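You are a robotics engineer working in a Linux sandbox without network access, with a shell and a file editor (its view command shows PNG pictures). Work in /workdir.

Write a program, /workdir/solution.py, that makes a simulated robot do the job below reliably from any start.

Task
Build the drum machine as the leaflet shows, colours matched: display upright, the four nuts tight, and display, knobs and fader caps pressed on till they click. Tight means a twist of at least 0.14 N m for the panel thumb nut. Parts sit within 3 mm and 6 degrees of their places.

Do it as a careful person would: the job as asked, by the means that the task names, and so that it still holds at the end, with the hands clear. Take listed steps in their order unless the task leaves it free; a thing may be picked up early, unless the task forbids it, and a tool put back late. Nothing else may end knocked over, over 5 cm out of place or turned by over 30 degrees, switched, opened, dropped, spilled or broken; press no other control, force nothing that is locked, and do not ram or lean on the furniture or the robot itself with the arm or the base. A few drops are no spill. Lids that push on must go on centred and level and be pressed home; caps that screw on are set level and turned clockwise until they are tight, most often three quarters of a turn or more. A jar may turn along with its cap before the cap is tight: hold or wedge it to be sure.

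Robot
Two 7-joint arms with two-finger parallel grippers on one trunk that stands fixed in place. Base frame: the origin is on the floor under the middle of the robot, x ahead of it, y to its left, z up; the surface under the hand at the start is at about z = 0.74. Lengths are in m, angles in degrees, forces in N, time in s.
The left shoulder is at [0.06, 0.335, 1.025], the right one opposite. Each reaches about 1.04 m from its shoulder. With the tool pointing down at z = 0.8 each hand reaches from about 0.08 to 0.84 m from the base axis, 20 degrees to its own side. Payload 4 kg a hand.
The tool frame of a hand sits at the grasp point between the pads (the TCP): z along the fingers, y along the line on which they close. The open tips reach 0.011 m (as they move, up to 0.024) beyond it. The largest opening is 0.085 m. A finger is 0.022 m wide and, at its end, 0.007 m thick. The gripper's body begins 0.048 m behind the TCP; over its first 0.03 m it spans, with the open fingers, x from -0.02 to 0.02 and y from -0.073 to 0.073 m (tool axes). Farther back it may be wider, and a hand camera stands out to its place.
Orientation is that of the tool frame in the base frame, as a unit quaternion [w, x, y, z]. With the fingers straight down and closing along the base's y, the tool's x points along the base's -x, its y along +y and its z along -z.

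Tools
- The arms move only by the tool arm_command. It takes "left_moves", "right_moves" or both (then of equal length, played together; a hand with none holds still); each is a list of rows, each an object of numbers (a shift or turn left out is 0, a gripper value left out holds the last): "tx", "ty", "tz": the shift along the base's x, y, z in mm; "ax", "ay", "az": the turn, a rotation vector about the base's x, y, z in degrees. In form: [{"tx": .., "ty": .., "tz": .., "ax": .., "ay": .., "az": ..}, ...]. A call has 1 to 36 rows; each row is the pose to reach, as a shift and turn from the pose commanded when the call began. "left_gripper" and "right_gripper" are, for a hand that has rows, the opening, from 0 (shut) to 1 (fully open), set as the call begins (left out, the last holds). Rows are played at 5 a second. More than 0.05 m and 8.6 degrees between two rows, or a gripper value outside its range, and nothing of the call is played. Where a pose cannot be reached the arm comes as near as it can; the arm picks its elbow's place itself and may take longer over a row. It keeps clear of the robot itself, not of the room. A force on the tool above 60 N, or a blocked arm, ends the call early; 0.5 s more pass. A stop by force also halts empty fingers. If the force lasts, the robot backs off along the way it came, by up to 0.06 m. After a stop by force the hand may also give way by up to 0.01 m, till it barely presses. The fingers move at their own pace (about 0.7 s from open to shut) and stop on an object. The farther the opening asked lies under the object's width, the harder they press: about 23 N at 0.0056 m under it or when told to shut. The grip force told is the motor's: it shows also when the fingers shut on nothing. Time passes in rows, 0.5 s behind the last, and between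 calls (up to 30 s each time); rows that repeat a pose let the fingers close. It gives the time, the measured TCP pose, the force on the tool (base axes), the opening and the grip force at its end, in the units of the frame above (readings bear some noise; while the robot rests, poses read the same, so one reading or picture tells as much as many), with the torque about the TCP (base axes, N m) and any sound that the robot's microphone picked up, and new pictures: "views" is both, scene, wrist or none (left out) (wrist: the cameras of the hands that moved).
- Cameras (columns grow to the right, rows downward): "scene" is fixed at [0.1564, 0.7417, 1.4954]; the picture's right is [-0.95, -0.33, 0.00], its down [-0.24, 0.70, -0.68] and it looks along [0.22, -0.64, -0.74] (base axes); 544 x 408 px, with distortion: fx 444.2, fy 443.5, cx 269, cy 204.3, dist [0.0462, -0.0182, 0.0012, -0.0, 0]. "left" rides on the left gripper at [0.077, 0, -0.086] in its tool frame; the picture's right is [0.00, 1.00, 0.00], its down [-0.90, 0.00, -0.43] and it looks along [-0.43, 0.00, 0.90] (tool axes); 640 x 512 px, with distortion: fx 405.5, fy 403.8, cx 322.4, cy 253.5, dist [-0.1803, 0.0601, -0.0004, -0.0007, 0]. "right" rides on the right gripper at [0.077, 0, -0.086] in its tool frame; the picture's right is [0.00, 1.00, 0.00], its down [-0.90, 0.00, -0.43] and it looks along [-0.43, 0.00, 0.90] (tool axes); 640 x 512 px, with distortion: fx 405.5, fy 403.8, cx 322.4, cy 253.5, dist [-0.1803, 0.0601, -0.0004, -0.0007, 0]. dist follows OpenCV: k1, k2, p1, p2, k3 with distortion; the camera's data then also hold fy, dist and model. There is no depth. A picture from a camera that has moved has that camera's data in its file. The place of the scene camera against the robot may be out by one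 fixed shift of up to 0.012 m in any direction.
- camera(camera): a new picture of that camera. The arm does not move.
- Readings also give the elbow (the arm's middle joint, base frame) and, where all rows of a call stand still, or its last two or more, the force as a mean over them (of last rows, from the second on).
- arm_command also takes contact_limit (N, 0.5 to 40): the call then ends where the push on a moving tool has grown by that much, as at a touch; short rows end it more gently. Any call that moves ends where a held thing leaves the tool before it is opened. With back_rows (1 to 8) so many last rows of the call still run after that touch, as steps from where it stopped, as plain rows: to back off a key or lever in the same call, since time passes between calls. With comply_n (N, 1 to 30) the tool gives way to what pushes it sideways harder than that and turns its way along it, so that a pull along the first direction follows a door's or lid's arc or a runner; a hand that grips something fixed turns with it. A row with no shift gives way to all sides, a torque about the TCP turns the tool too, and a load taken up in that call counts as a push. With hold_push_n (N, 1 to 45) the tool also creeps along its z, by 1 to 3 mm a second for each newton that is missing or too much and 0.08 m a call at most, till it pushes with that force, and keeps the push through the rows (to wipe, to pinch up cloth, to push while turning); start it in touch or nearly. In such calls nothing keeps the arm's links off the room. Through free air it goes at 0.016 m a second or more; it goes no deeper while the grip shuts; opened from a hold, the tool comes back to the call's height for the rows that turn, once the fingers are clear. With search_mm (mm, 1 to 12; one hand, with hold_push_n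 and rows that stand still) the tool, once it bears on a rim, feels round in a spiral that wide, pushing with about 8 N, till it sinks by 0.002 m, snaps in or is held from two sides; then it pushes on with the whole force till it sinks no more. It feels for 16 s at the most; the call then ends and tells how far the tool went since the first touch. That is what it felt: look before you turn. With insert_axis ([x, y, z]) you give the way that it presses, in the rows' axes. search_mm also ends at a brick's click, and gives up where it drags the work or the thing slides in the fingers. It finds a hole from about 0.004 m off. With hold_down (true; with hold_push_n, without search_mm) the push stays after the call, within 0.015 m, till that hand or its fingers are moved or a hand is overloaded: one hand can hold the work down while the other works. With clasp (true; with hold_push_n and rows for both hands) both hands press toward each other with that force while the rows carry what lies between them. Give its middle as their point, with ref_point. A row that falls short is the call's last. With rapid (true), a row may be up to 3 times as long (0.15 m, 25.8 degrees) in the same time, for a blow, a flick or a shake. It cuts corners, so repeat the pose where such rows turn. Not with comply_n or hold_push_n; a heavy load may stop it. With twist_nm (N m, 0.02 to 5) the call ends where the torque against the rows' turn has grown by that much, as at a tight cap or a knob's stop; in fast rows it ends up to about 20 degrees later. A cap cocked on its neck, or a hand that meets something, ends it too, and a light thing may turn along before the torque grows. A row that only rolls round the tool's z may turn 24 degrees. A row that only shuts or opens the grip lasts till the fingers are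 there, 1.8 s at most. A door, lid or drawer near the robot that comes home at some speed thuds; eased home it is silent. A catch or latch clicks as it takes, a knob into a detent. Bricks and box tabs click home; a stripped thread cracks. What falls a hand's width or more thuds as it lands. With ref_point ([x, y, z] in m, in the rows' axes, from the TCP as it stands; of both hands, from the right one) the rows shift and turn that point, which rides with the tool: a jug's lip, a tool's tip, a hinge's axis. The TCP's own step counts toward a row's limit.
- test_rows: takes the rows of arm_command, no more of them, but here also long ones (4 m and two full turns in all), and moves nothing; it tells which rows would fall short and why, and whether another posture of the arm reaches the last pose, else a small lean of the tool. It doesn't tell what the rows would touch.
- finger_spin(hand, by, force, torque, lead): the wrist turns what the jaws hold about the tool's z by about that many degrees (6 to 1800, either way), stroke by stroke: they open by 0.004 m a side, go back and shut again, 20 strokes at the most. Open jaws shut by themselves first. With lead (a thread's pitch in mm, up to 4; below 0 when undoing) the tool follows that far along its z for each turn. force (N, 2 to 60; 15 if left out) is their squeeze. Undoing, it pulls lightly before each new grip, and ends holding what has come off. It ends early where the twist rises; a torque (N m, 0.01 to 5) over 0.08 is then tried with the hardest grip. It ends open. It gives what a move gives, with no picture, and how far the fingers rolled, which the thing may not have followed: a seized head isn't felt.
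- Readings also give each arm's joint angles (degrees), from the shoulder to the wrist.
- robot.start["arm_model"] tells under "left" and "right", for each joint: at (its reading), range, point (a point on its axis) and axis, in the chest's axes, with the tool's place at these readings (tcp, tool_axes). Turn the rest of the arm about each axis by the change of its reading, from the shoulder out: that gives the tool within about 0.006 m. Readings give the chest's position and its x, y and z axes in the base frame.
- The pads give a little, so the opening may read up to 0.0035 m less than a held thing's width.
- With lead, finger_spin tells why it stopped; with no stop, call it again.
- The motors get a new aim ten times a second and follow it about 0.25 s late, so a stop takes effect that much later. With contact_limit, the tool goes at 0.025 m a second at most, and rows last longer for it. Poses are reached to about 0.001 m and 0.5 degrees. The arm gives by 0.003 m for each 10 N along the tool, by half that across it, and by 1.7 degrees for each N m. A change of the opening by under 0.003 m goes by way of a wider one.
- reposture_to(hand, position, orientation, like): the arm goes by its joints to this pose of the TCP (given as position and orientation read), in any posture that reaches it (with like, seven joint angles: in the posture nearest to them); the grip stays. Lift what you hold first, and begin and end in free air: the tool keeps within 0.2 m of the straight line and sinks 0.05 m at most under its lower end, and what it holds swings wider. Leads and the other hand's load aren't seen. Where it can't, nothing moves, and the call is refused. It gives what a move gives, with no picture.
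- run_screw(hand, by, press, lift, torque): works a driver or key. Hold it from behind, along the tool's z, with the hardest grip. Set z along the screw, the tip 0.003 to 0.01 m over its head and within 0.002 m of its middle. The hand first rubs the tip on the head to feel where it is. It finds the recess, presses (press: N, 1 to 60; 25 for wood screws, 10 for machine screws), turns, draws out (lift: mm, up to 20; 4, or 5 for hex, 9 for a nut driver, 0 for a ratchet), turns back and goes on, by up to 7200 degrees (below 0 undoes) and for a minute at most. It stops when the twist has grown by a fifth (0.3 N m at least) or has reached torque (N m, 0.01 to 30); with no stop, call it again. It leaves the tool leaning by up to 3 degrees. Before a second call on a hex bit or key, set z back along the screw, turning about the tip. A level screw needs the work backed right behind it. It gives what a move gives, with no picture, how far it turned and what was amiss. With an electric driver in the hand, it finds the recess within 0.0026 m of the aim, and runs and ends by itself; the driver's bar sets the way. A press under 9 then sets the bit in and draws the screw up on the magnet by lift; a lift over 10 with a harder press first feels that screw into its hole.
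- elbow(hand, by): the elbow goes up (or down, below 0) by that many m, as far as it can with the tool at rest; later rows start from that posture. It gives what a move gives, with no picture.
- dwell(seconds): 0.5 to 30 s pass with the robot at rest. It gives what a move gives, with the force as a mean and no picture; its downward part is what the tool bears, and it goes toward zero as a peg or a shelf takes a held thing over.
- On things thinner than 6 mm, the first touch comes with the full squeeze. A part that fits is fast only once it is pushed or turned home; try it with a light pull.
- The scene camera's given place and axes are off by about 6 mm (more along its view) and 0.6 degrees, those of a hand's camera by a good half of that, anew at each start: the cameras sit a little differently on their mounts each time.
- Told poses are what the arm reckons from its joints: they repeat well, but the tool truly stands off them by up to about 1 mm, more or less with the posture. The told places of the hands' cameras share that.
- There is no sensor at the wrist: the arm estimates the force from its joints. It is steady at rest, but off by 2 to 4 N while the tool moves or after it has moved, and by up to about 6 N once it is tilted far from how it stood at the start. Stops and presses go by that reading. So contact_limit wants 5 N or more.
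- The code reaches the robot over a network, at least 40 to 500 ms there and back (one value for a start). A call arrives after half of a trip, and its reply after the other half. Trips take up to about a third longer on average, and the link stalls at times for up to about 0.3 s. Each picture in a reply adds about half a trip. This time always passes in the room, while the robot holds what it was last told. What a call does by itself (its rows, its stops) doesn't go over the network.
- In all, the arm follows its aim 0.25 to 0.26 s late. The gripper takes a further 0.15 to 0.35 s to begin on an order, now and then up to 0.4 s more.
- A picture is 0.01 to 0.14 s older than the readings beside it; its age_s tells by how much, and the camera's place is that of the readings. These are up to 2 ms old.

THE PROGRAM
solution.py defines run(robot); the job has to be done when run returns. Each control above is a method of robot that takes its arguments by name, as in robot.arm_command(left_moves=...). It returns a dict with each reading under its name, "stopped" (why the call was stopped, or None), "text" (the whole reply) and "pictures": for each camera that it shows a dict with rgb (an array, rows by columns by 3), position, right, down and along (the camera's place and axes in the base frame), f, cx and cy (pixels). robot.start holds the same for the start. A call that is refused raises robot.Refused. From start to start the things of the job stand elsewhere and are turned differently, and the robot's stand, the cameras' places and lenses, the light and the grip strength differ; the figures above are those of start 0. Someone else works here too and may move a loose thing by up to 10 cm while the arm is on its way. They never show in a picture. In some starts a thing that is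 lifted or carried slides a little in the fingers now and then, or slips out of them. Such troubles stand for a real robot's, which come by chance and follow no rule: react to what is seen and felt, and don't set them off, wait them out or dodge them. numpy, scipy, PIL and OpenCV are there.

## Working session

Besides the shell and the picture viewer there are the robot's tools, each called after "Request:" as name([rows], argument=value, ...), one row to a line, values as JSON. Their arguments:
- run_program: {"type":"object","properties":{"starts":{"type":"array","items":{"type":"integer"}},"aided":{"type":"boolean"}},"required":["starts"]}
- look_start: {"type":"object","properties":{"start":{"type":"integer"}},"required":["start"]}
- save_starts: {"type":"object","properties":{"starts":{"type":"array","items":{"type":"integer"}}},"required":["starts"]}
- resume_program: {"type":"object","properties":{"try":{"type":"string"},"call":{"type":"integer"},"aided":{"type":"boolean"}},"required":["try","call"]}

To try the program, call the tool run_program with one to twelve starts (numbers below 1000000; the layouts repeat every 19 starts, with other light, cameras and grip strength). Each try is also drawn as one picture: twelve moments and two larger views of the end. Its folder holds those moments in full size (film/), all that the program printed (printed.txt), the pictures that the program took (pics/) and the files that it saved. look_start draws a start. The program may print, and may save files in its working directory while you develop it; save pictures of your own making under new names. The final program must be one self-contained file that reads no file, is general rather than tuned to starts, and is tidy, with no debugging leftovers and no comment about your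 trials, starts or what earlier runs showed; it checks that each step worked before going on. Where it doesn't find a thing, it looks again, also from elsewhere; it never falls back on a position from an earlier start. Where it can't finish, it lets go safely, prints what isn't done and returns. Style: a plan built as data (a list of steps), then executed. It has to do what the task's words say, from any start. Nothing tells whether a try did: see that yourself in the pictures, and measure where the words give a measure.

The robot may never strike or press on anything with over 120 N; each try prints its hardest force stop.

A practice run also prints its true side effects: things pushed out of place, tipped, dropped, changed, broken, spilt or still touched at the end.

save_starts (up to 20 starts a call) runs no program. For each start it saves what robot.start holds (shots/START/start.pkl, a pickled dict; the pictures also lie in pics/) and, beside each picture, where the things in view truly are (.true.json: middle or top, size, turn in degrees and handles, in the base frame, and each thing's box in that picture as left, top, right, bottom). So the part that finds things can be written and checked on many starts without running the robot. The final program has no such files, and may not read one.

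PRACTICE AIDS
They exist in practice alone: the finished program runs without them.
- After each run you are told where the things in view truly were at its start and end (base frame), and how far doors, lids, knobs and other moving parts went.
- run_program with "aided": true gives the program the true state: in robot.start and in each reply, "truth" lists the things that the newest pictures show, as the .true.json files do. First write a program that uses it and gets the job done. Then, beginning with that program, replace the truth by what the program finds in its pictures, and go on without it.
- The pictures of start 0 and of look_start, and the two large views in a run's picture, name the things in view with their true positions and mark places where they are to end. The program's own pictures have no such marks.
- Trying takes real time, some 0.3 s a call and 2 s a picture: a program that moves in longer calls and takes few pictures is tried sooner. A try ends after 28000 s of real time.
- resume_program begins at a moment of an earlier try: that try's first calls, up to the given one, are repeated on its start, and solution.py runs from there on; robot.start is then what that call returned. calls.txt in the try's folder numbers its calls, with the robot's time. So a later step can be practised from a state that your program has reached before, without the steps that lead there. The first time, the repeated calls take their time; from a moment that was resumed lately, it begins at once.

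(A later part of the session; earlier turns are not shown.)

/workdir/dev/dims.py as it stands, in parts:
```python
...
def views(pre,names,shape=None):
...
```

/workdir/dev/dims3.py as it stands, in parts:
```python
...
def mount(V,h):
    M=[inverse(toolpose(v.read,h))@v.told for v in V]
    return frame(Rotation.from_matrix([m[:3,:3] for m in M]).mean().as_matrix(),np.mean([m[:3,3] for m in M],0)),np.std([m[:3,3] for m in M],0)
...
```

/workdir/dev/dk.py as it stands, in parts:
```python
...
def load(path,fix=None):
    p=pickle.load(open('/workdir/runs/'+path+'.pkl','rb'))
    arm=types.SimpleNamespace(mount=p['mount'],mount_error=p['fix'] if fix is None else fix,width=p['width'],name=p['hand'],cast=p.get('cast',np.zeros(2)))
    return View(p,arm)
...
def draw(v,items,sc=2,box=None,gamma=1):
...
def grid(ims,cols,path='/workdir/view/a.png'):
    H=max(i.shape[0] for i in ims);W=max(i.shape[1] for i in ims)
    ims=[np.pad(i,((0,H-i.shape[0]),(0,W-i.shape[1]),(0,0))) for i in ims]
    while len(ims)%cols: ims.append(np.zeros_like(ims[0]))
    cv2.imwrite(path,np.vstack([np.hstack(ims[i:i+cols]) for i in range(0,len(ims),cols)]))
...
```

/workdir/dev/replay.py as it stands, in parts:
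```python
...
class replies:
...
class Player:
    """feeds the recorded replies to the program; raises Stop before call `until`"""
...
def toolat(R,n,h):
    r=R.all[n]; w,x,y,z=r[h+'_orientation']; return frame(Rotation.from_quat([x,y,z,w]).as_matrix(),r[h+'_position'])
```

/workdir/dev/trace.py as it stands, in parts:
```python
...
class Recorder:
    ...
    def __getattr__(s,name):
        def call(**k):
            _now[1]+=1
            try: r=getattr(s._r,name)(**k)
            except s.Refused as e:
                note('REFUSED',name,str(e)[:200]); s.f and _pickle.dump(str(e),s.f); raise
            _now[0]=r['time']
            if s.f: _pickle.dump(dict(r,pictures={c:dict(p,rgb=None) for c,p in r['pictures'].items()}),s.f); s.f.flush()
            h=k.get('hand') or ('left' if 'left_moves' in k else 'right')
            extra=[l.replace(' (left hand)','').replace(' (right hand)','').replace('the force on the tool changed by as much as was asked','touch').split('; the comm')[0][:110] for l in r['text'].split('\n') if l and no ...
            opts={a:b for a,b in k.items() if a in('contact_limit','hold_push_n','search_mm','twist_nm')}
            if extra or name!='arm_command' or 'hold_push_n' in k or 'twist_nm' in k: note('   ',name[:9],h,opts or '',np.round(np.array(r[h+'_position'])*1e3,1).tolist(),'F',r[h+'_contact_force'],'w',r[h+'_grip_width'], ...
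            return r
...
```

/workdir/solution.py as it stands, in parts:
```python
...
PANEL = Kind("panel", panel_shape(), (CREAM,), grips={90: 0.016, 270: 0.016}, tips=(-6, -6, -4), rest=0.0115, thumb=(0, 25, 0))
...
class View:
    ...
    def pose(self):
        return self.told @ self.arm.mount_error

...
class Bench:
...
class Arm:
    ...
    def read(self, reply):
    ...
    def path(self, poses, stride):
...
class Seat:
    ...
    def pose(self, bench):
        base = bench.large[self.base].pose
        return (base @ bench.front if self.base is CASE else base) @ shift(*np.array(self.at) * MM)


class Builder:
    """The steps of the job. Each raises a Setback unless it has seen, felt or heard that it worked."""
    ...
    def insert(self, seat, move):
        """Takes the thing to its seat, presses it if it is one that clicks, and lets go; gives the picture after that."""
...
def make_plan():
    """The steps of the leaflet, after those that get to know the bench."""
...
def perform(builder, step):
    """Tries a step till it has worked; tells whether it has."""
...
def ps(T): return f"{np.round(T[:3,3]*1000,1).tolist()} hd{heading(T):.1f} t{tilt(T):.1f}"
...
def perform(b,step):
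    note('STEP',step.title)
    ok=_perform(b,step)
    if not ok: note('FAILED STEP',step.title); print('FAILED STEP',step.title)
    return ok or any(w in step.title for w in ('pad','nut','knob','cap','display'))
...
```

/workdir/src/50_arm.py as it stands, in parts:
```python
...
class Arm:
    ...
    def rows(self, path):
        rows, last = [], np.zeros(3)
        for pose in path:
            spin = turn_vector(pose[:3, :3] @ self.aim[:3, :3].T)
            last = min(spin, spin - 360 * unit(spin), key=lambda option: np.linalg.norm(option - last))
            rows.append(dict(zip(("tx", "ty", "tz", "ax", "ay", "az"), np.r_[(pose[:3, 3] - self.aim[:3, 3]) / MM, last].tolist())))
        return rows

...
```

View /workdir/view/a.png

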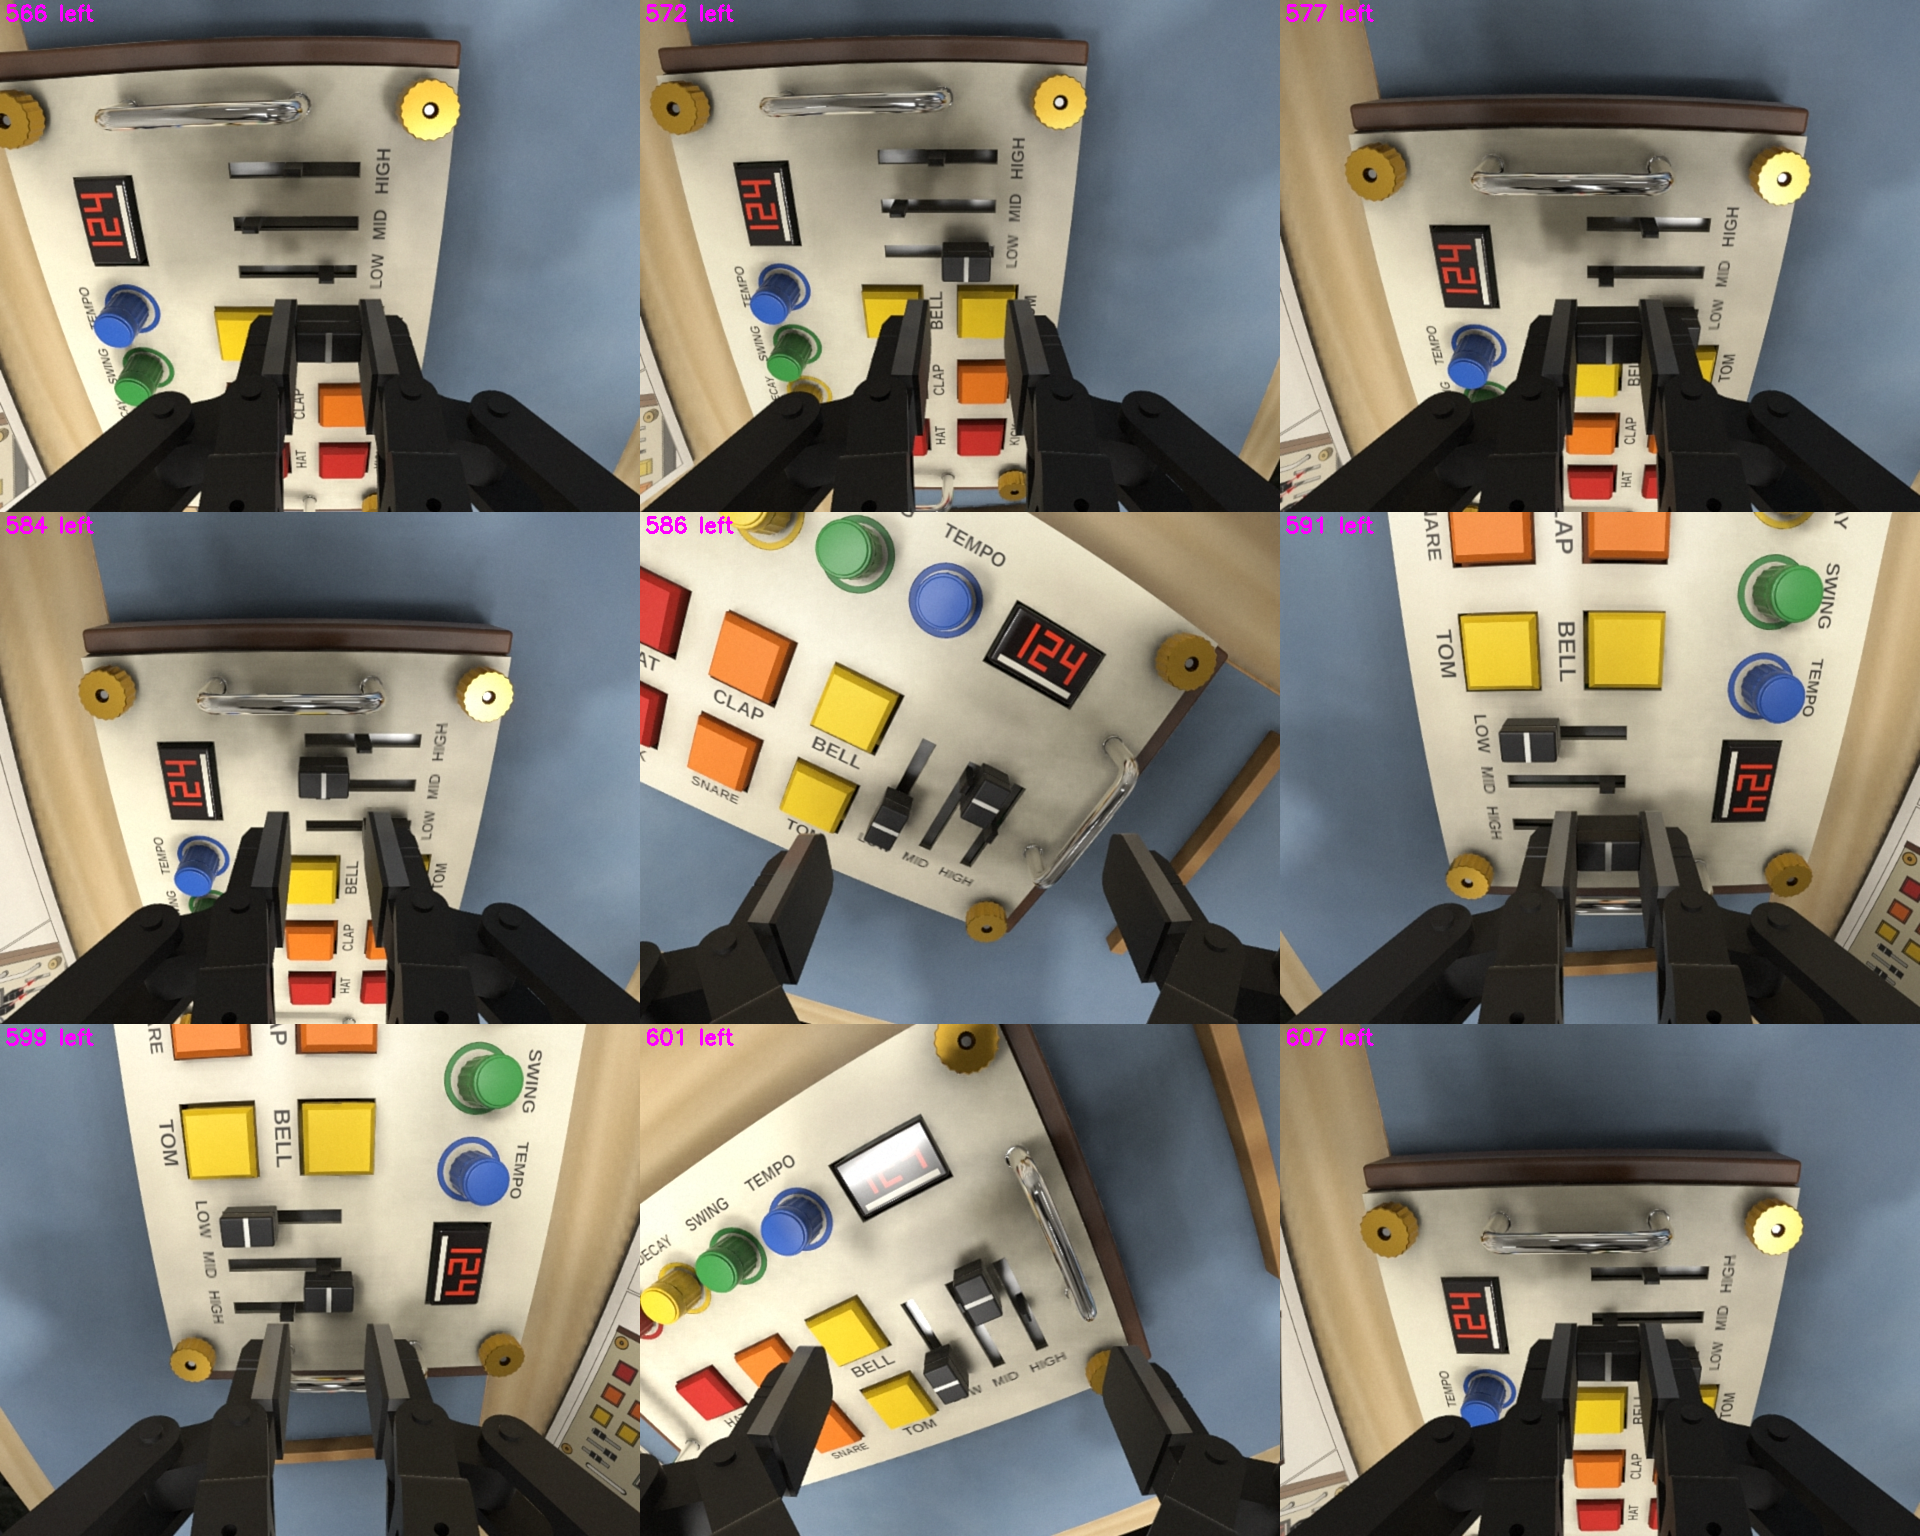

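```bash
cd /workdir && cat > /tmp/a.py <<'E'
import sys,time; sys.path.insert(0,'/workdir/dev')
from replay import *
import replay
t=time.time()
src=open('/workdir/runs/021_start22/solution.py').read().split('# ---- dev tracing')[0]
m=types.ModuleType('sol'); sys.modules['sol']=m; exec(compile(src,'sol','exec'),m.__dict__)
p=Player('021_start22',610); b=m.Builder(p)
snap={}
f=m.Bench.follow
def follow(s,thing,views,*a):
    before=thing.pose.copy(); r=f(s,thing,views,*a); snap[p.n]=(thing.kind.name,before,thing.pose.copy(),r,[ (x.bias.copy(),x.mount.copy(),x.mount_error.copy(),x.cast) for x in b.rig.arms]); return r
m.Bench.follow=follow
try:
    for st in m.make_plan():
        if not m.perform(b,st): break
except Stop: pass
pickle.dump((snap,p.sent),open('/tmp/snap22.pkl','wb'))
print(time.time()-t)
for n,(k,a,c,r,arms) in snap.items():
    if k=='panel': print(n,k,ps(c),r)
print(arms)
E
python3 /tmp/a.py
```

```text
fit the rear orange pad: the grip did not take
fit the front orange pad: the pad has slid in the fingers
fit the display: the display is not where it was
fit the rear right nut: no nut of that colour is in sight
fit the rear right nut: no nut of that colour is in sight
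fit the middle fader cap: arm_command was refused: row 11 steps farther than a row can; nothing moved
81.82754731178284
197 panel [ 596.12 -300.43  761.7 ] hd -89.87 tilt 0.21 True
220 panel [621.27   3.44 777.89] hd -94.33 tilt 0.00 True
223 panel [621.16   3.56 777.78] hd -94.28 tilt 0.00 True
224 panel [621.26   3.77 777.87] hd -94.30 tilt 0.00 True
281 panel [621.03   3.5  778.31] hd -94.33 tilt 0.00 True
284 panel [621.16   3.62 778.22] hd -94.35 tilt 0.00 True
285 panel [620.82   3.71 778.78] hd -94.28 tilt 0.00 True
326 panel [620.56   3.21 777.75] hd -94.32 tilt 0.00 True
332 panel [619.06   3.24 777.48] hd -94.89 tilt 0.00 True
333 panel [619.33   3.34 777.7 ] hd -94.90 tilt 0.00 True
378 panel [618.02   3.36 775.29] hd -94.48 tilt 0.00 True
383 panel [618.33   3.49 775.52] hd -94.47 tilt 0.00 True
385 panel [618.05   4.24 774.74] hd -94.52 tilt 0.00 True
489 panel [617.81   4.59 774.87] hd -94.51 tilt 0.00 True
490 panel [617.9    4.77 775.25] hd -94.50 tilt 0.00 True
491 panel [618.06   4.82 775.15] hd -94.49 tilt 0.00 True
529 panel [620.23   3.64 778.18] hd -94.63 tilt 0.00 True
538 panel [620.31   3.76 778.03] hd -94.60 tilt 0.00 True
547 panel [620.42   3.74 778.07] hd -94.61 tilt 0.00 True
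557 panel [620.26   3.61 778.13] hd -94.59 tilt 0.00 True
566 panel [620.17   3.13 778.3 ] hd -94.58 tilt 0.00 True
577 panel [620.41   3.65 778.08] hd -94.60 tilt 0.00 True
584 panel [620.59   3.69 778.01] hd -94.63 tilt 0.00 True
586 panel [620.53   4.05 777.56] hd -94.60 tilt 0.00 True
591 panel [620.76   4.11 777.59] hd -94.91 tilt 0.00 True
599 panel [620.69   4.1  777.6 ] hd -95.03 tilt 0.00 True
601 panel [620.69   4.1  777.6 ] hd -95.03 tilt 0.00 False
602 panel [620.69   4.1  777.6 ] hd -95.03 tilt 0.00 False
607 panel [620.69   4.1  777.6 ] hd -95.03 tilt 0.00 False
[(array([ 6.92257650e-04,  2.48088982e-04, -4.35611235e-05]), array([[ 2.17546920e-05, -9.02830526e-01, -4.29996560e-01,
         7.68062701e-02],
       [ 9.99999976e-01, -7.49872079e-05,  2.08037552e-04,
         1.14818189e-05],
       [-2.20066894e-04, -4.29996554e-01,  9.02830502e-01,
        -8.62127684e-02],
       [ 0.00000000e+00,  0.00000000e+00,  0.00000000e+00,
         1.00000000e+00]]), array([[ 9.99985879e-01,  1.03396967e-03,  5.21273190e-03,
        -2.28406500e-03],
       [-1.05116857e-03,  9.99994010e-01,  3.29774261e-03,
        -1.30818352e-03],
       [-5.20929091e-03, -3.30317550e-03,  9.99980976e-01,
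         6.33052810e-04],
       [ 0.00000000e+00,  0.00000000e+00,  0.00000000e+00,
         1.00000000e+00]]), array([0.02, 0.02])), (array([-7.98019607e-04,  6.32364747e-04, -7.90341941e-05]), array([[ 1.71670389e-04, -9.02695786e-01, -4.30279314e-01,
         7.68276111e-02],
       [ 9.99999926e-01,  6.59283707e-06,  3.85142963e-04,
        -1.69227923e-05],
       [-3.44830168e-04, -4.30279348e-01,  9.02695720e-01,
        -8.62063007e-02],
       [ 0.00000000e+00,  0.00000000e+00,  0.00000000e+00,
         1.00000000e+00]]), array([[ 9.99973103e-01,  4.71323667e-03, -5.61945398e-03,
         1.75822878e-04],
       [-4.73460158e-03,  9.99981592e-01, -3.79473314e-03,
         1.87905550e-03],
       [ 5.60146505e-03,  3.82123695e-03,  9.99977011e-01,
        -6.62867232e-03],
       [ 0.00000000e+00,  0.00000000e+00,  0.00000000e+00,
         1.00000000e+00]]), array([0.02, 0.04]))]
```

```bash
cd /workdir && cat > /tmp/a.py <<'E'
import sys,time; sys.path.insert(0,'/workdir/dev')
from replay import *
snap,sent=pickle.load(open('/tmp/snap22.pkl','rb'))
R=replies('021_start22')
for n in list(range(565,571))+list(range(576,581))+list(range(590,596))+[608,609]:
    nm,k=sent[n]; rows=k.get('left_moves'); r=R.all[n]
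    if isinstance(r,str):
        print(n,r); [print('   ',np.round(list(x.values()),2)) for x in rows]; continue
    print(n,nm,len(rows),np.round(list(rows[-1].values()),2),{a:b for a,b in k.items() if a!='left_moves'},ps(toolat(R,n,'left')),r['left_contact_force'],r['left_ft_torque'],(r['stopped'] or '')[:20])
E
python3 /tmp/a.py
```

```text
565 arm_command 2 [ 0.  0. 15.  0.  0.  0.] {} [ 463.3 -205.8  789.2] hd 0.00 tilt 179.89 [-0.6, 1.9, -0.7] [-0.36, -0.07, -0.24] 
566 arm_command 14 [ 1.1264e+02  1.6551e+02  4.8800e+01  2.0000e-02 -2.0000e-02  3.7440e+01] {'views': 'wrist'} [576.4 -40.  837.5] hd 90.00 tilt 179.84 [0.0, 2.0, 1.8] [-0.33, 0.04, -0.16] 
567 arm_command 11 [-7.000e-02 -1.300e+00 -3.211e+01  3.000e-02 -0.000e+00  7.000e-02] {'contact_limit': 9} [576.8 -42.3 812.6] hd 90.00 tilt 179.84 [0.9, 0.9, 5.0] [-0.2, 0.06, -0.14] stopped in row 11 (l
568 arm_command 3 [-0.86  0.76 -6.96  0.16 -0.01  0.37] {'contact_limit': 9} [576.4 -42.2 812.2] hd 90.00 tilt 179.84 [1.2, 1.1, 12.2] [-0.34, 0.21, -0.22] 
569 arm_command 8 [0. 0. 0. 0. 0. 0.] {'hold_push_n': 10} [576.4 -42.2 812.2] hd -90.00 tilt 179.84 [0.5, 2.2, 10.4] [-0.3, 0.14, -0.24] 
570 arm_command 8 [0. 0. 0. 0. 0. 0.] {'hold_push_n': 10, 'search_mm': 3} [576.7 -38.4 803.6] hd 0.00 tilt 179.43 [0.8, 0.7, 3.3] [-0.35, 0.04, -0.19] stopped in row 8 (le
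576 arm_command 2 [ 0.  0. 15.  0.  0.  0.] {} [ 371.5 -149.2  789.4] hd -53.13 tilt 179.74 [-0.1, 0.5, 1.3] [-0.16, -0.01, -0.31] 
577 arm_command 15 [ 2.3076e+02  8.5150e+01  4.8840e+01  2.0000e-02 -1.1000e-01 -1.1040e+01] {'views': 'wrist'} [602.4 -63.6 837.9] hd 90.00 tilt 179.84 [0.0, 1.4, 2.6] [-0.21, 0.07, -0.19] 
578 arm_command 11 [ 3.100e-01 -7.700e-01 -3.282e+01 -3.000e-02  0.000e+00 -1.000e-01] {'contact_limit': 9} [603.  -65.7 811.7] hd -53.13 tilt 179.74 [-1.2, 0.9, 10.5] [-0.17, -0.02, -0.22] 
579 arm_command 8 [ 0.  0.  0. -0.  0. -0.] {'hold_push_n': 10} [603.4 -66.  811.7] hd -53.13 tilt 179.74 [-1.4, 1.3, 10.2] [-0.25, -0.05, -0.23] 
580 arm_command 8 [0. 0. 0. 0. 0. 0.] {'hold_push_n': 10, 'search_mm': 3} [601.8 -70.2 802.6] hd -90.00 tilt 179.84 [0.4, 1.9, 3.3] [-0.32, 0.17, -0.21] stopped in row 8 (le
590 arm_command 2 [ 0.  0. 15.  0.  0.  0.] {} [602.2 -71.1 821.1] hd 90.00 tilt 179.84 [-0.3, 0.4, -0.1] [-0.05, -0.05, -0.19] 
591 arm_command 9 [ 0.37  7.09 17.13 -0.02 -0.05  0.55] {'views': 'wrist'} [602.7 -64.6 837.7] hd 0.00 tilt 180.00 [-0.6, 1.5, 2.8] [-0.22, -0.01, -0.21] 
592 arm_command 11 [ -0.16  -2.48 -31.57  -0.    -0.    -0.31] {'contact_limit': 9} [602.4 -67.5 815.3] hd 0.00 tilt 180.00 [-0.5, 1.5, 2.2] [-0.32, 0.05, -0.21] stopped in row 11 (l
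593 arm_command 3 [-0.05  0.62 -9.24 -0.   -0.   -0.29] {'contact_limit': 9} [602.5 -67.2 815.3] hd 0.00 tilt 179.66 [0.3, 1.5, 2.9] [-0.26, 0.19, -0.29] stopped in row 3 (le
594 arm_command 8 [0. 0. 0. 0. 0. 0.] {'hold_push_n': 10} [603.1 -68.2 814.5] hd 0.00 tilt 179.77 [0.4, 2.2, 10.6] [-0.22, 0.24, -0.24] 
595 arm_command 8 [0. 0. 0. 0. 0. 0.] {'hold_push_n': 10, 'search_mm': 3} [601.9 -71.7 805.4] hd -73.74 tilt 179.43 [-0.5, 1.1, 3.5] [-0.21, 0.06, -0.23] stopped in row 8 (le
608 arm_command 1 [ 0.  0.  0.  0. -0.  0.] {'left_gripper': 0.0} [603.2 -76.1 840.8] hd 90.00 tilt 179.84 [0.1, 1.1, 2.6] [-0.21, 0.01, -0.2] 
609 row 11 steps farther than a row can; nothing moved
    [ 0.    0.   13.76  0.    0.   -0.  ]
    [-3.48  2.63 13.76  0.    0.   -0.  ]
    [-1.668e+01  7.350e+00  1.375e+01  0.000e+00 -1.000e-02 -7.530e+00]
    [-2.988e+01  1.207e+01  1.375e+01  1.000e-02 -1.000e-02 -1.506e+01]
    [-4.308e+01  1.679e+01  1.375e+01  1.000e-02 -2.000e-02 -2.264e+01]
    [-5.627e+01  2.150e+01  1.375e+01  2.000e-02 -2.000e-02 -3.034e+01]
    [-6.947e+01  2.622e+01  1.375e+01  2.000e-02 -3.000e-02 -3.821e+01]
    [-8.267e+01  3.094e+01  1.375e+01  2.000e-02 -3.000e-02 -4.628e+01]
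    [-9.587e+01  3.566e+01  1.375e+01  3.000e-02 -4.000e-02 -5.460e+01]
    [-1.0907e+02  4.0380e+01  1.3750e+01  3.0000e-02 -4.0000e-02 -6.3200e+01]
    [-1.2227e+02  4.5090e+01  1.3750e+01  3.0000e-02 -4.0000e-02 -7.2080e+01]
    [-1.3546e+02  4.9810e+01  1.3750e+01  4.0000e-02 -4.0000e-02 -8.1230e+01]
    [-1.3546e+02  4.9810e+01  1.0650e+01  4.0000e-02 -4.0000e-02 -8.3070e+01]
    [-1.3546e+02  4.9810e+01  1.0650e+01  4.0000e-02 -4.0000e-02 -8.4900e+01]
    [-1.3546e+02  4.9810e+01 -1.5230e+01  4.0000e-02 -4.0000e-02 -8.4900e+01]
    [-1.3546e+02  4.9810e+01 -3.2470e+01  4.0000e-02 -4.0000e-02 -8.4900e+01]
    [-1.3546e+02  4.9810e+01 -3.2470e+01  4.0000e-02 -4.0000e-02 -8.4900e+01]
    [-1.3546e+02  4.9810e+01 -3.2470e+01  4.0000e-02 -4.0000e-02 -8.4900e+01]
```

```bash
cd /workdir && for s in 27 34 36; do echo == $s; grep -n "cam \[\|confirm>deck\|measure>deck\|plan " runs/021_start$s/log.txt | cut -c1-130 | awk '/plan/{match($0,/: (left|right)/); arm=substr($0,RSTART+2,RLENGTH-2); next} {print arm, $0}' | awk '{ if ($0 ~ /cam/) print; else { s=$0; sub(/.*s0\.[0-9]+ \[/,"",s); sub(/\].*/,"",s); split(s,a,", "); if (a[1]^2+a[2]^2+a[3]^2>1.0) print } }'; done
```

```text
== 27
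 9:[465 #106]   cam [-0.9, 0.0, 0.4, 0.1, -0.2, 0.1]
 11:[493 #112]   cam [-0.6, -1.1, 2.5, -0.3, 0.3, -0.0]
left 18:[508 #116]     measure>deck s0.76 [-0.2, 0.1, -1.2] hd-0.0 t0.0
left 24:[546 #128]     measure>deck s0.79 [-0.1, -0.5, 1.1] hd0.0 t0.1
right 124:[825 #237]     measure>deck s0.72 [1.2, 0.9, 1.0] hd-0.4 t0.0
right 129:[853 #247]     measure>deck s0.11 [-0.3, -1.0, 3.5] hd0.7 t2.9
right 131:[911 #262]     measure>deck s0.92 [-1.1, -0.6, 0.8] hd-0.3 t0.2
left 190:[1432 #361]     confirm>deck s0.82 [0.9, -0.6, -0.3] hd0.3 t0.0
left 209:[1646 #396]     confirm>deck s0.84 [1.1, 0.0, 0.1] hd0.0 t0.0
left 228:[1860 #431]     confirm>deck s0.87 [-0.3, 2.1, -0.3] hd0.1 t0.0
== 34
 3:[75 #16]   cam [2.7, -1.6, -2.2, 0.2, -0.2, -0.5]
 5:[104 #22]   cam [-2.6, -1.2, -4.0, 0.0, 0.1, -0.1]
left 12:[122 #26]     measure>deck s0.65 [-0.4, -0.8, -0.6] hd-0.1 t0.0
left 19:[159 #39]     measure>deck s0.65 [0.3, -0.2, 1.5] hd0.0 t0.1
right 38:[227 #59]     confirm>deck s0.66 [1.0, -1.8, -0.3] hd0.3 t0.0
left 58:[294 #80]     confirm>deck s0.60 [-1.4, 2.1, 0.1] hd-0.3 t0.0
right 78:[366 #101]     confirm>deck s0.71 [0.8, -2.1, 0.2] hd0.3 t0.0
left 95:[463 #128]     confirm>deck s0.61 [-0.4, 1.8, -0.1] hd-0.3 t0.0
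right 109:[542 #151]     measure>deck s0.77 [1.1, -2.4, 0.6] hd0.3 t0.0
left 124:[618 #174]     confirm>deck s0.79 [-1.1, 1.9, 0.1] hd-0.3 t0.0
left 165:[1052 #248]     confirm>deck s0.84 [0.4, -0.6, -0.9] hd0.1 t0.0
right 191:[1324 #304]     confirm>deck s0.92 [1.8, -2.4, 0.7] hd0.2 t0.0
left 213:[1519 #352]     confirm>deck s0.88 [-1.5, 2.5, 0.6] hd-0.3 t0.0
right 272:[1762 #432]     confirm>deck s0.89 [0.8, -2.0, 0.0] hd0.3 t0.0
== 36
 9:[266 #70]   cam [0.9, -1.2, -5.5, 0.3, 0.1, -0.1]
 11:[292 #76]   cam [0.4, 0.7, -2.2, -0.2, -0.3, 0.2]
left 18:[307 #80]     measure>deck s0.76 [1.7, -0.6, -0.8] hd0.1 t0.0
right 110:[629 #195]     confirm>deck s0.78 [-0.6, 0.4, 0.8] hd-0.0 t0.0
left 135:[735 #228]     confirm>deck s0.79 [0.6, -0.7, -1.3] hd0.1 t0.0
right 141:[764 #237]     measure>deck s0.78 [0.0, 0.4, 1.1] hd0.1 t0.0
left 164:[910 #281]     confirm>deck s0.89 [0.5, -0.9, -0.9] hd-0.1 t0.0
right 235:[1475 #435]     confirm>deck s0.89 [-1.2, 0.5, 1.4] hd-0.0 t0.0
left 255:[1647 #481]     confirm>deck s0.87 [0.8, -0.7, -1.0] hd-0.1 t0.0
```

```bash
cd /workdir && cut -c1-220 runs/021_start27/log.txt | sed -n 1,130p
```

```text
[0 #0] STEP survey the bench
[46 #11] STEP calibrate the right camera
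[107 #25] !! SETBACK the panel is not where it was
[173 #40] !! SETBACK the panel is not where it was
[238 #55] !! SETBACK the panel is not where it was
[304 #70] !! SETBACK the panel is not where it was
[370 #85] !! SETBACK the panel is not where it was
[436 #100] !! SETBACK the panel is not where it was
[465 #106]   cam [-0.9, 0.0, 0.4, 0.1, -0.2, 0.1]
[465 #106] STEP calibrate the left camera
[493 #112]   cam [-0.6, -1.1, 2.5, -0.3, 0.3, -0.0]
[493 #112] STEP spot the small parts
[493 #112]   case [590.3, 125.7, 748.7] hd-91.3 t0.0 stock 19: k16@459,150 k15@480,-129 k15@405,-209 k14@328,154 r36@359,316 r34@371,238 r21@448,145 r19@438,16 o37@333,465 o33@440,521 y37@359,396 y33@388,171 y19@406,391 
[493 #112] STEP make the case ready
[499 #113]   lettering False
[499 #113] STEP fit the board
[499 #113]   plan  board [600, 430, 775] t0: left seat cost0.9 w0.057/0.065 lean0
[508 #116]     measure>deck s0.76 [-0.2, 0.1, -1.2] hd-0.0 t0.0
[514 #117]     confirm>deck s0.78 [-0.3, -0.1, -0.2] hd0.0 t0.1
[519 #119]     grasped w0.0568
[527 #121]     in hand [-0.1, -0.2, 0.4] hd0.2 t0.2
[528 #122]     in hand [-0.1, -0.2, 0.4] hd0.2 t0.2
[531 #123]     lowered True [0.2, 0.0, 0.5] hd0.0 t0.2 F[-1.6, 1.0, 4.4]
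[546 #128]     measure>deck s0.79 [-0.1, -0.5, 1.1] hd0.0 t0.1
[546 #128]     measure>deck s0.78 [-0.1, -0.2, 0.3] hd0.0 t0.0
[546 #128] STEP fit the rear red pad
[554 #130]     seen 2v at [371, 238, 755]: 1.77 e0.76 red pad [371, 239, 759] t0 | 1.69 e0.68 red pad [371, 239, 759] t1
[554 #130]   plan red pad [371, 239, 759] t0: left seat cost0.2 w0.026/0.034 lean0
[558 #131]     confirm s0.62 [-0.0, -0.0, -0.0] hd0.1 t0.0
[563 #133]     grasped w0.026
[567 #135]     in hand [-0.4, -0.1, -0.3] hd0.0 t0.0
[567 #135]     confirm>deck s0.80 [-0.2, 0.2, -0.1] hd-0.1 t0.0
[570 #136]     lowered True [0.6, 0.6, 0.7] hd-0.1 t0.0 F[0.4, 0.7, 3.0]
[574 #138]     looks_seated>deck s0.79 [0.0, 0.1, -0.1] hd-0.0 t0.0
[574 #138]     looks_seated s0.69 [0.6, -0.1, -1.6] hd-0.2 t0.0
[574 #138] STEP fit the rear orange pad
[582 #140]     seen 2v at [440, 521, 758]: 1.67 e0.67 orange pad [439, 524, 759] t0 | 0.90 e0.30 orange pad [439, 523, 754] t149
[582 #140]   plan orange pad [439, 524, 759] t0: left seat cost0.2 w0.026/0.034 lean0
[586 #141]     confirm s0.83 [0.1, -0.0, -0.0] hd-0.0 t0.0
[591 #143]     grasped w0.026
[597 #145]     in hand [-0.2, 0.1, 0.1] hd-0.0 t0.0
[597 #145]     confirm>deck s0.78 [-0.0, -0.4, 0.2] hd0.1 t0.0
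[600 #146]     lowered True [-0.4, 0.2, 0.0] hd0.1 t0.3 F[0.2, 0.4, 2.2]
[603 #148]     looks_seated>deck s0.80 [-0.0, -0.0, -0.2] hd-0.0 t0.0
[603 #148]     looks_seated s0.72 [0.6, -0.1, -1.1] hd0.2 t0.0
[603 #148] STEP fit the rear yellow pad
[612 #150]     seen 2v at [388, 171, 758]: 1.80 e0.80 yellow pad [387, 173, 759] t0 | 1.80 e0.80 yellow pad [387, 173, 759] t0
[612 #150]   plan yellow pad [387, 173, 759] t0: left seat cost0.2 w0.026/0.034 lean0
[618 #151]     confirm s0.83 [-0.2, -0.1, -0.0] hd-0.0 t0.0
[622 #153]     grasped w0.026
[626 #155]     in hand [0.0, -0.1, 0.0] hd0.0 t0.0
[626 #155]     confirm>deck s0.79 [0.1, -0.3, 0.0] hd0.0 t0.0
[629 #156]     lowered True [-0.3, -0.0, 0.6] hd-0.2 t0.3 F[-0.5, -0.1, 3.2]
[632 #158]     looks_seated>deck s0.80 [-0.2, 0.2, 0.1] hd0.0 t0.0
[632 #158]     looks_seated s0.73 [-0.1, -0.2, -0.6] hd-0.3 t0.0
[632 #158] STEP fit the front red pad
[642 #160]     seen 2v at [359, 316, 752]: 1.56 e0.57 red pad [357, 317, 756] t25 | 1.04 e0.17 red pad [358, 317, 756] t6
[642 #160]   plan red pad [357, 317, 756] t25: right seat cost1.5 w0.026/0.034 lean25
[654 #164] REFUSED reposture_to it found no way there; nothing moved
[654 #164] !! SETBACK reposture_to was refused: it found no way there; nothing moved
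[654 #164]   plan red pad [357, 317, 756] t25: right seat cost0.6 w0.026/0.034 lean25
[657 #167] REFUSED reposture_to it found no way there; nothing moved
[657 #167] !! SETBACK reposture_to was refused: it found no way there; nothing moved
[657 #167]   plan red pad [357, 317, 756] t25: right seat cost0.6 w0.026/0.034 lean25
[659 #170] REFUSED reposture_to it found no way there; nothing moved
[659 #170] !! SETBACK reposture_to was refused: it found no way there; nothing moved
[659 #170]   plan red pad [357, 317, 756] t25: right seat cost0.6 w0.026/0.034 lean25
[662 #173] REFUSED reposture_to it found no way there; nothing moved
[662 #173] !! SETBACK reposture_to was refused: it found no way there; nothing moved
[662 #173]   plan red pad [357, 317, 756] t25: right seat cost0.6 w0.026/0.034 lean25
[665 #176] REFUSED reposture_to it found no way there; nothing moved
[665 #176] !! SETBACK reposture_to was refused: it found no way there; nothing moved
[665 #176]   plan red pad [357, 317, 756] t25: right seat cost0.6 w0.026/0.034 lean25
[668 #179] REFUSED reposture_to it found no way there; nothing moved
[668 #179] !! SETBACK reposture_to was refused: it found no way there; nothing moved
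[668 #179]   plan red pad [357, 317, 756] t25: right seat cost0.6 w0.026/0.034 lean25
[670 #182] REFUSED reposture_to it found no way there; nothing moved
[670 #182] !! SETBACK reposture_to was refused: it found no way there; nothing moved
[670 #182]   plan red pad [357, 317, 756] t25: right seat cost0.6 w0.026/0.034 lean25
[673 #185] REFUSED reposture_to it found no way there; nothing moved
[673 #185] !! SETBACK reposture_to was refused: it found no way there; nothing moved
[673 #185]   plan red pad [357, 317, 756] t25: right seat cost0.6 w0.026/0.034 lean25
[676 #188] REFUSED reposture_to it found no way there; nothing moved
[676 #188] !! SETBACK reposture_to was refused: it found no way there; nothing moved
[676 #188]   plan red pad [357, 317, 756] t25: right seat cost0.6 w0.026/0.034 lean25
[679 #191] REFUSED reposture_to it found no way there; nothing moved
[679 #191] !! SETBACK reposture_to was refused: it found no way there; nothing moved
[679 #191] FAILED STEP fit the front red pad
[679 #191] STEP fit the front orange pad
[694 #194]     seen 2v at [333, 465, 749]: 1.72 e0.71 orange pad [336, 466, 750] t0 | 1.71 e0.71 orange pad [336, 466, 750] t0
[694 #194]   plan orange pad [336, 466, 750] t0: left seat cost0.1 w0.026/0.034 lean0
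[699 #195]     confirm s0.84 [-0.1, 0.0, -0.0] hd-0.0 t0.0
[704 #197]     grasped w0.026
[710 #199]     in hand [0.2, 0.1, -0.1] hd0.0 t0.0
[710 #199]     confirm>deck s0.75 [-0.1, 0.3, -0.2] hd-0.1 t0.0
[713 #200]     lowered True [-0.2, -0.4, 0.8] hd0.1 t0.2 F[-0.4, -0.3, 3.0]
[716 #202]     looks_seated>deck s0.80 [0.0, -0.1, 0.0] hd-0.0 t0.0
[716 #202]     looks_seated s0.84 [-0.1, -0.0, -0.2] hd0.2 t0.0
[716 #202] STEP fit the front yellow pad
[725 #204]     seen 2v at [359, 396, 752]: 1.52 e0.53 yellow pad [358, 397, 757] t35 | 0.91 e0.30 yellow pad [360, 396, 752] t149
[725 #204]   plan yellow pad [358, 397, 757] t35: left stage [412.0, 194.0, 749.2] hd-30.0 t0.0 cost2.6 w0.026/0.039 lean5
[730 #205]     confirm s0.68 [-0.1, 0.1, 0.0] hd-0.6 t0.4
[734 #207]     grasped w0.026
[751 #214]     seen 2v at [412, 194, 760]: 1.71 e0.71 yellow pad [412, 194, 760] t0 | 0.96 e0.34 yellow pad [412, 193, 759] t25
[751 #214]   plan yellow pad [412, 194, 760] t0: left seat cost1.8 w0.026/0.034 lean0
[756 #215]     confirm s0.72 [-0.1, -0.4, -0.0] hd-0.0 t0.0
[760 #217]     grasped w0.026
[765 #219]     in hand [0.1, -0.1, -0.1] hd-0.0 t0.0
[765 #219]     confirm>deck s0.78 [0.0, -0.5, 0.1] hd0.1 t0.0
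[768 #220]     lowered True [0.1, 0.0, 0.7] hd-0.1 t0.1 F[1.0, 0.3, 2.4]
[772 #222]     looks_seated>deck s0.80 [-0.2, 1.4, -0.0] hd0.1 t0.0
[772 #222]     looks_seated s0.79 [0.4, -0.5, -0.7] hd-0.1 t0.0
[772 #222] STEP fit the display
[780 #224]     seen 2v at [460, 147, 758]: 1.81 e0.64  display [451, 145, 756] t1 | 1.46 e0.55  display [451, 145, 756] t1
[780 #224]   plan  display [451, 145, 756] t0: left seat cost0.3 w0.022/0.030 lean0
[787 #225]     confirm s0.68 [0.2, -0.2, -0.0] hd0.1 t0.0
[791 #227]     grasped w0.022
[795 #229]     in hand [0.4, -0.3, 0.3] hd0.0 t0.0
[795 #229]     confirm>deck s0.78 [0.6, -0.6, 0.2] hd-0.0 t0.0
[798 #230]     lowered True [-0.0, -0.1, 4.7] hd-0.1 t0.2 F[-1.2, 0.2, 7.3]
[800 #231]     arm_comma left {'hold_push_n': 16} [546.0, 195.1, 790.1] F [-2.7, 1.4, 17.5] w 0.022 ['heard: snap']
[804 #233] STEP fit the panel
[804 #233]   plan  panel [596, -151, 777] t0: right seat cost2.2 w0.016/0.024 lean0
[825 #237]     measure>deck s0.72 [1.2, 0.9, 1.0] hd-0.4 t0.0
[830 #238]     confirm>deck s0.85 [0.2, 0.0, -0.1] hd0.0 t0.1
[834 #240]     grasped w0.0156
[840 #242]     arm_comma right  [590.9, 52.6, 838.7] F [-2.5, 0.0, 0.7] w 0.0 ['stopped in row 21: the held thing left the tool']
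[840 #242] !! SETBACK what the hand held has slipped out
[853 #247]     measure>deck s0.11 [-0.3, -1.0, 3.5] hd0.7 t2.9
[888 #256]     reposture left  [388.7, 429.5, 1071.1] F [0.5, -0.3, -0.3] w 0.0853 []
```

```bash
cd /workdir && cat > /tmp/a.py <<'E'
import sys,time; sys.path.insert(0,'/workdir/dev')
from replay import *
src=open('/workdir/runs/021_start27/solution.py').read().split('# ---- dev tracing')[0]
m=types.ModuleType('sol'); sys.modules['sol']=m; exec(compile(src,'sol','exec'),m.__dict__)
p=Player('021_start27',42); b=m.Builder(p)
f=m.track; ims=[]
def tr(views,shape,pose,*a,**k):
    r=f(views,shape,pose,*a,**k); who=sys._getframe(1).f_code.co_name; 
    if who=='<listcomp>': who=sys._getframe(2).f_code.co_name
    print(p.n,who,len(shape.points),ps(pose),'->',ps(r[0]),round(r[1],2))
    if (who=='tune_camera' and p.n<20) or (who=='find_large' and p.n<12 and abs(len(shape.points)-len(m.PANEL.shape.points))<1): ims.append(draw(views[0],[(shape,r[0])],1))
    return r
m.track=tr
try:
    for st in m.make_plan():
        if not m.perform(b,st): break
except Stop: pass
grid(ims[:9],3)
E
python3 /tmp/a.py
```

```text
11 find_table 946 [530.5 139.5 748.7] hd -90.00 tilt 0.00 -> [530.79 136.91 748.7 ] hd -90.26 tilt 0.00 0.46
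11 find_large 3342 [601.  430.5 763.7] hd -90.00 tilt 0.00 -> [601.27 430.68 764.01] hd -89.67 tilt 0.10 0.77
11 find_large 1431 [ 596.83 -132.63  763.7 ] hd -92.53 tilt 0.00 -> [ 596.33 -131.85  764.43] hd -89.98 tilt 0.68 0.43
11 find_large 1431 [ 596.83 -132.63  763.7 ] hd 87.47 tilt 0.00 -> [ 597.16 -133.26  764.59] hd 90.02 tilt 3.34 0.3
11 find_large 1431 [ 589.83 -132.32  763.7 ] hd -92.53 tilt 0.00 -> [ 596.33 -131.83  764.46] hd -89.98 tilt 0.67 0.43
11 find_large 1431 [ 589.83 -132.32  763.7 ] hd 87.47 tilt 0.00 -> [ 594.49 -133.98  768.82] hd 90.01 tilt 5.90 0.28
11 find_large 1431 [ 603.82 -132.94  763.7 ] hd -92.53 tilt 0.00 -> [ 597.69 -132.38  763.66] hd -90.86 tilt 1.52 0.3
11 find_large 1431 [ 603.82 -132.94  763.7 ] hd 87.47 tilt 0.00 -> [ 600.09 -134.86  768.02] hd 88.03 tilt 0.45 0.18
11 find_large 1431 [ 597.13 -125.64  763.7 ] hd -92.53 tilt 0.00 -> [ 597.04 -125.06  764.69] hd -90.00 tilt 3.11 0.37
11 find_large 1431 [ 597.13 -125.64  763.7 ] hd 87.47 tilt 0.00 -> [ 596.44 -124.83  765.2 ] hd 90.00 tilt 0.93 0.32
11 find_large 1431 [ 590.14 -125.33  763.7 ] hd -92.53 tilt 0.00 -> [ 596.96 -125.06  764.66] hd -90.00 tilt 2.86 0.37
11 find_large 1431 [ 590.14 -125.33  763.7 ] hd 87.47 tilt 0.00 -> [ 595.7  -125.28  764.24] hd 89.49 tilt 1.98 0.29
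11 find_large 1431 [ 604.13 -125.95  763.7 ] hd -92.53 tilt 0.00 -> [ 597.47 -126.72  768.62] hd -90.72 tilt 3.12 0.36
11 find_large 1431 [ 604.13 -125.95  763.7 ] hd 87.47 tilt 0.00 -> [ 600.45 -124.73  758.3 ] hd 87.17 tilt 4.73 0.18
11 find_large 1431 [ 596.52 -139.63  763.7 ] hd -92.53 tilt 0.00 -> [ 596.66 -137.41  769.07] hd -90.50 tilt 2.82 0.34
11 find_large 1431 [ 596.52 -139.63  763.7 ] hd 87.47 tilt 0.00 -> [ 595.07 -140.    773.81] hd 89.10 tilt 7.68 0.26
11 find_large 1431 [ 589.52 -139.32  763.7 ] hd -92.53 tilt 0.00 -> [ 596.45 -137.34  768.34] hd -90.38 tilt 2.50 0.35
11 find_large 1431 [ 589.52 -139.32  763.7 ] hd 87.47 tilt 0.00 -> [ 593.48 -140.56  773.84] hd 90.05 tilt 9.88 0.37
11 find_large 1431 [ 603.51 -139.93  763.7 ] hd -92.53 tilt 0.00 -> [ 597.83 -138.57  771.86] hd -91.37 tilt 5.30 0.33
11 find_large 1431 [ 603.51 -139.93  763.7 ] hd 87.47 tilt 0.00 -> [ 604.77 -139.73  774.6 ] hd 86.46 tilt 14.67 0.17
11 find_large 5028 [593.26 119.15 748.7 ] hd -91.64 tilt 0.00 -> [591.52 119.09 748.7 ] hd -91.34 tilt 0.00 0.52
11 find_large 5028 [586.26 119.35 748.7 ] hd -91.64 tilt 0.00 -> [591.52 119.09 748.7 ] hd -91.35 tilt 0.00 0.52
11 find_large 5028 [600.26 118.95 748.7 ] hd -91.64 tilt 0.00 -> [594.35 118.99 748.7 ] hd -91.73 tilt 0.00 0.37
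11 find_large 5028 [593.46 126.15 748.7 ] hd -91.64 tilt 0.00 -> [591.68 126.35 748.7 ] hd -91.34 tilt 0.00 0.69
16 tune_camera 1431 [ 596.33 -131.83  764.46] hd -89.98 tilt 0.67 -> [ 596.91 -128.61  764.24] hd -89.83 tilt 0.30 0.37
16 tune_camera 1431 [ 596.33 -131.83  764.46] hd -89.98 tilt 0.67 -> [ 597.82 -133.08  764.29] hd -89.80 tilt 0.18 0.36
16 tune_camera 1431 [ 596.33 -131.83  764.46] hd -89.98 tilt 0.67 -> [ 596.85 -131.24  764.28] hd -89.88 tilt 0.16 0.35
16 tune_camera 1431 [ 596.33 -131.83  764.46] hd -89.98 tilt 0.67 -> [ 595.35 -130.91  764.02] hd -89.86 tilt 0.27 0.35
16 tune_camera 1431 [ 596.33 -131.83  764.46] hd -89.98 tilt 0.67 -> [ 595.26 -129.84  767.03] hd -89.31 tilt 2.21 0.3
25 find_table 946 [530.5 139.5 748.7] hd -90.00 tilt 0.00 -> [530.35 137.16 748.7 ] hd -90.20 tilt 0.00 0.48
25 find_large 3342 [601.27 430.68 764.01] hd -89.67 tilt 0.10 -> [601.61 430.69 764.22] hd -89.74 tilt 0.09 0.77
25 find_large 1431 [ 596.33 -131.83  764.46] hd -89.98 tilt 0.67 -> [ 596.37 -131.72  764.31] hd -89.93 tilt 0.78 0.41
25 find_large 1431 [ 598.   -132.    764.46] hd -90.00 tilt 0.00 -> [ 596.36 -131.73  764.3 ] hd -89.93 tilt 0.76 0.41
25 find_large 1431 [ 598.   -132.    764.46] hd 90.00 tilt 0.00 -> [ 597.7  -132.5   764.34] hd 90.11 tilt 5.03 0.3
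25 find_large 1431 [ 591.   -132.    764.46] hd -90.00 tilt 0.00 -> [ 596.37 -131.73  764.3 ] hd -89.94 tilt 0.78 0.41
25 find_large 1431 [ 591.   -132.    764.46] hd 90.00 tilt 0.00 -> [ 593.87 -131.42  772.12] hd 90.11 tilt 8.54 0.29
25 find_large 1431 [ 605.   -132.    764.46] hd -90.00 tilt 0.00 -> [ 602.68 -130.1   773.48] hd -91.26 tilt 6.94 0.27
25 find_large 1431 [ 605.   -132.    764.46] hd 90.00 tilt 0.00 -> [ 602.83 -131.58  773.66] hd 89.02 tilt 5.63 0.23
25 find_large 1431 [ 598.   -125.    764.46] hd -90.00 tilt 0.00 -> [ 596.47 -124.88  764.68] hd -89.89 tilt 1.13 0.38
25 find_large 1431 [ 598.   -125.    764.46] hd 90.00 tilt 0.00 -> [ 596.63 -124.59  764.78] hd 90.10 tilt 1.58 0.32
25 find_large 1431 [ 591.   -125.    764.46] hd -90.00 tilt 0.00 -> [ 596.45 -124.86  764.78] hd -89.89 tilt 1.06 0.38
25 find_large 1431 [ 591.   -125.    764.46] hd 90.00 tilt 0.00 -> [ 596.61 -124.6   764.76] hd 90.11 tilt 1.52 0.32
25 find_large 1431 [ 605.   -125.    764.46] hd -90.00 tilt 0.00 -> [ 599.65 -126.86  784.08] hd -89.91 tilt 3.64 0.31
25 find_large 1431 [ 605.   -125.    764.46] hd 90.00 tilt 0.00 -> [ 604.12 -122.56  757.38] hd 90.15 tilt 5.77 0.22
25 find_large 1431 [ 598.   -139.    764.46] hd -90.00 tilt 0.00 -> [ 596.36 -135.85  765.06] hd -89.85 tilt 0.82 0.33
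25 find_large 1431 [ 598.   -139.    764.46] hd 90.00 tilt 0.00 -> [ 594.39 -138.39  769.47] hd 90.12 tilt 6.45 0.29
25 find_large 1431 [ 591.   -139.    764.46] hd -90.00 tilt 0.00 -> [ 596.25 -136.79  764.55] hd -89.86 tilt 0.25 0.37
25 find_large 1431 [ 591.   -139.    764.46] hd 90.00 tilt 0.00 -> [ 593.59 -140.7   773.89] hd 90.14 tilt 9.80 0.37
25 find_large 1431 [ 605.   -139.    764.46] hd -90.00 tilt 0.00 -> [ 598.44 -136.73  788.14] hd -89.92 tilt 7.94 0.35
25 find_large 1431 [ 605.   -139.    764.46] hd 90.00 tilt 0.00 -> [ 602.18 -138.09  782.06] hd 90.06 tilt 4.36 0.28
25 find_large 5028 [591.68 126.35 748.7 ] hd -91.34 tilt 0.00 -> [591.42 126.54 748.7 ] hd -91.35 tilt 0.00 0.68
calibrate the right camera: the panel is not where it was
31 tune_camera 1431 [ 596.37 -131.73  764.3 ] hd -89.94 tilt 0.78 -> [ 597.04 -128.63  764.2 ] hd -89.84 tilt 0.30 0.37
31 tune_camera 1431 [ 596.37 -131.73  764.3 ] hd -89.94 tilt 0.78 -> [ 598.03 -132.25  764.21] hd -89.83 tilt 0.09 0.37
31 tune_camera 1431 [ 596.37 -131.73  764.3 ] hd -89.94 tilt 0.78 -> [ 596.96 -131.25  764.34] hd -89.87 tilt 0.14 0.35
31 tune_camera 1431 [ 596.37 -131.73  764.3 ] hd -89.94 tilt 0.78 -> [ 595.29 -130.9   764.29] hd -89.88 tilt 0.30 0.35
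31 tune_camera 1431 [ 596.37 -131.73  764.3 ] hd -89.94 tilt 0.78 -> [ 595.37 -129.56  766.84] hd -89.34 tilt 2.36 0.3
40 find_table 946 [530.5 139.5 748.7] hd -90.00 tilt 0.00 -> [530.62 137.26 748.7 ] hd -90.19 tilt 0.00 0.48
40 find_large 3342 [601.61 430.69 764.22] hd -89.74 tilt 0.09 -> [601.45 430.73 764.38] hd -89.73 tilt 0.02 0.78
40 find_large 1431 [ 596.37 -131.73  764.3 ] hd -89.94 tilt 0.78 -> [ 596.27 -131.71  764.63] hd -89.85 tilt 0.44 0.42
40 find_large 5028 [591.42 126.54 748.7 ] hd -91.35 tilt 0.00 -> [591.5  126.61 748.7 ] hd -91.33 tilt 0.00 0.68
calibrate the right camera: the panel is not where it was
```

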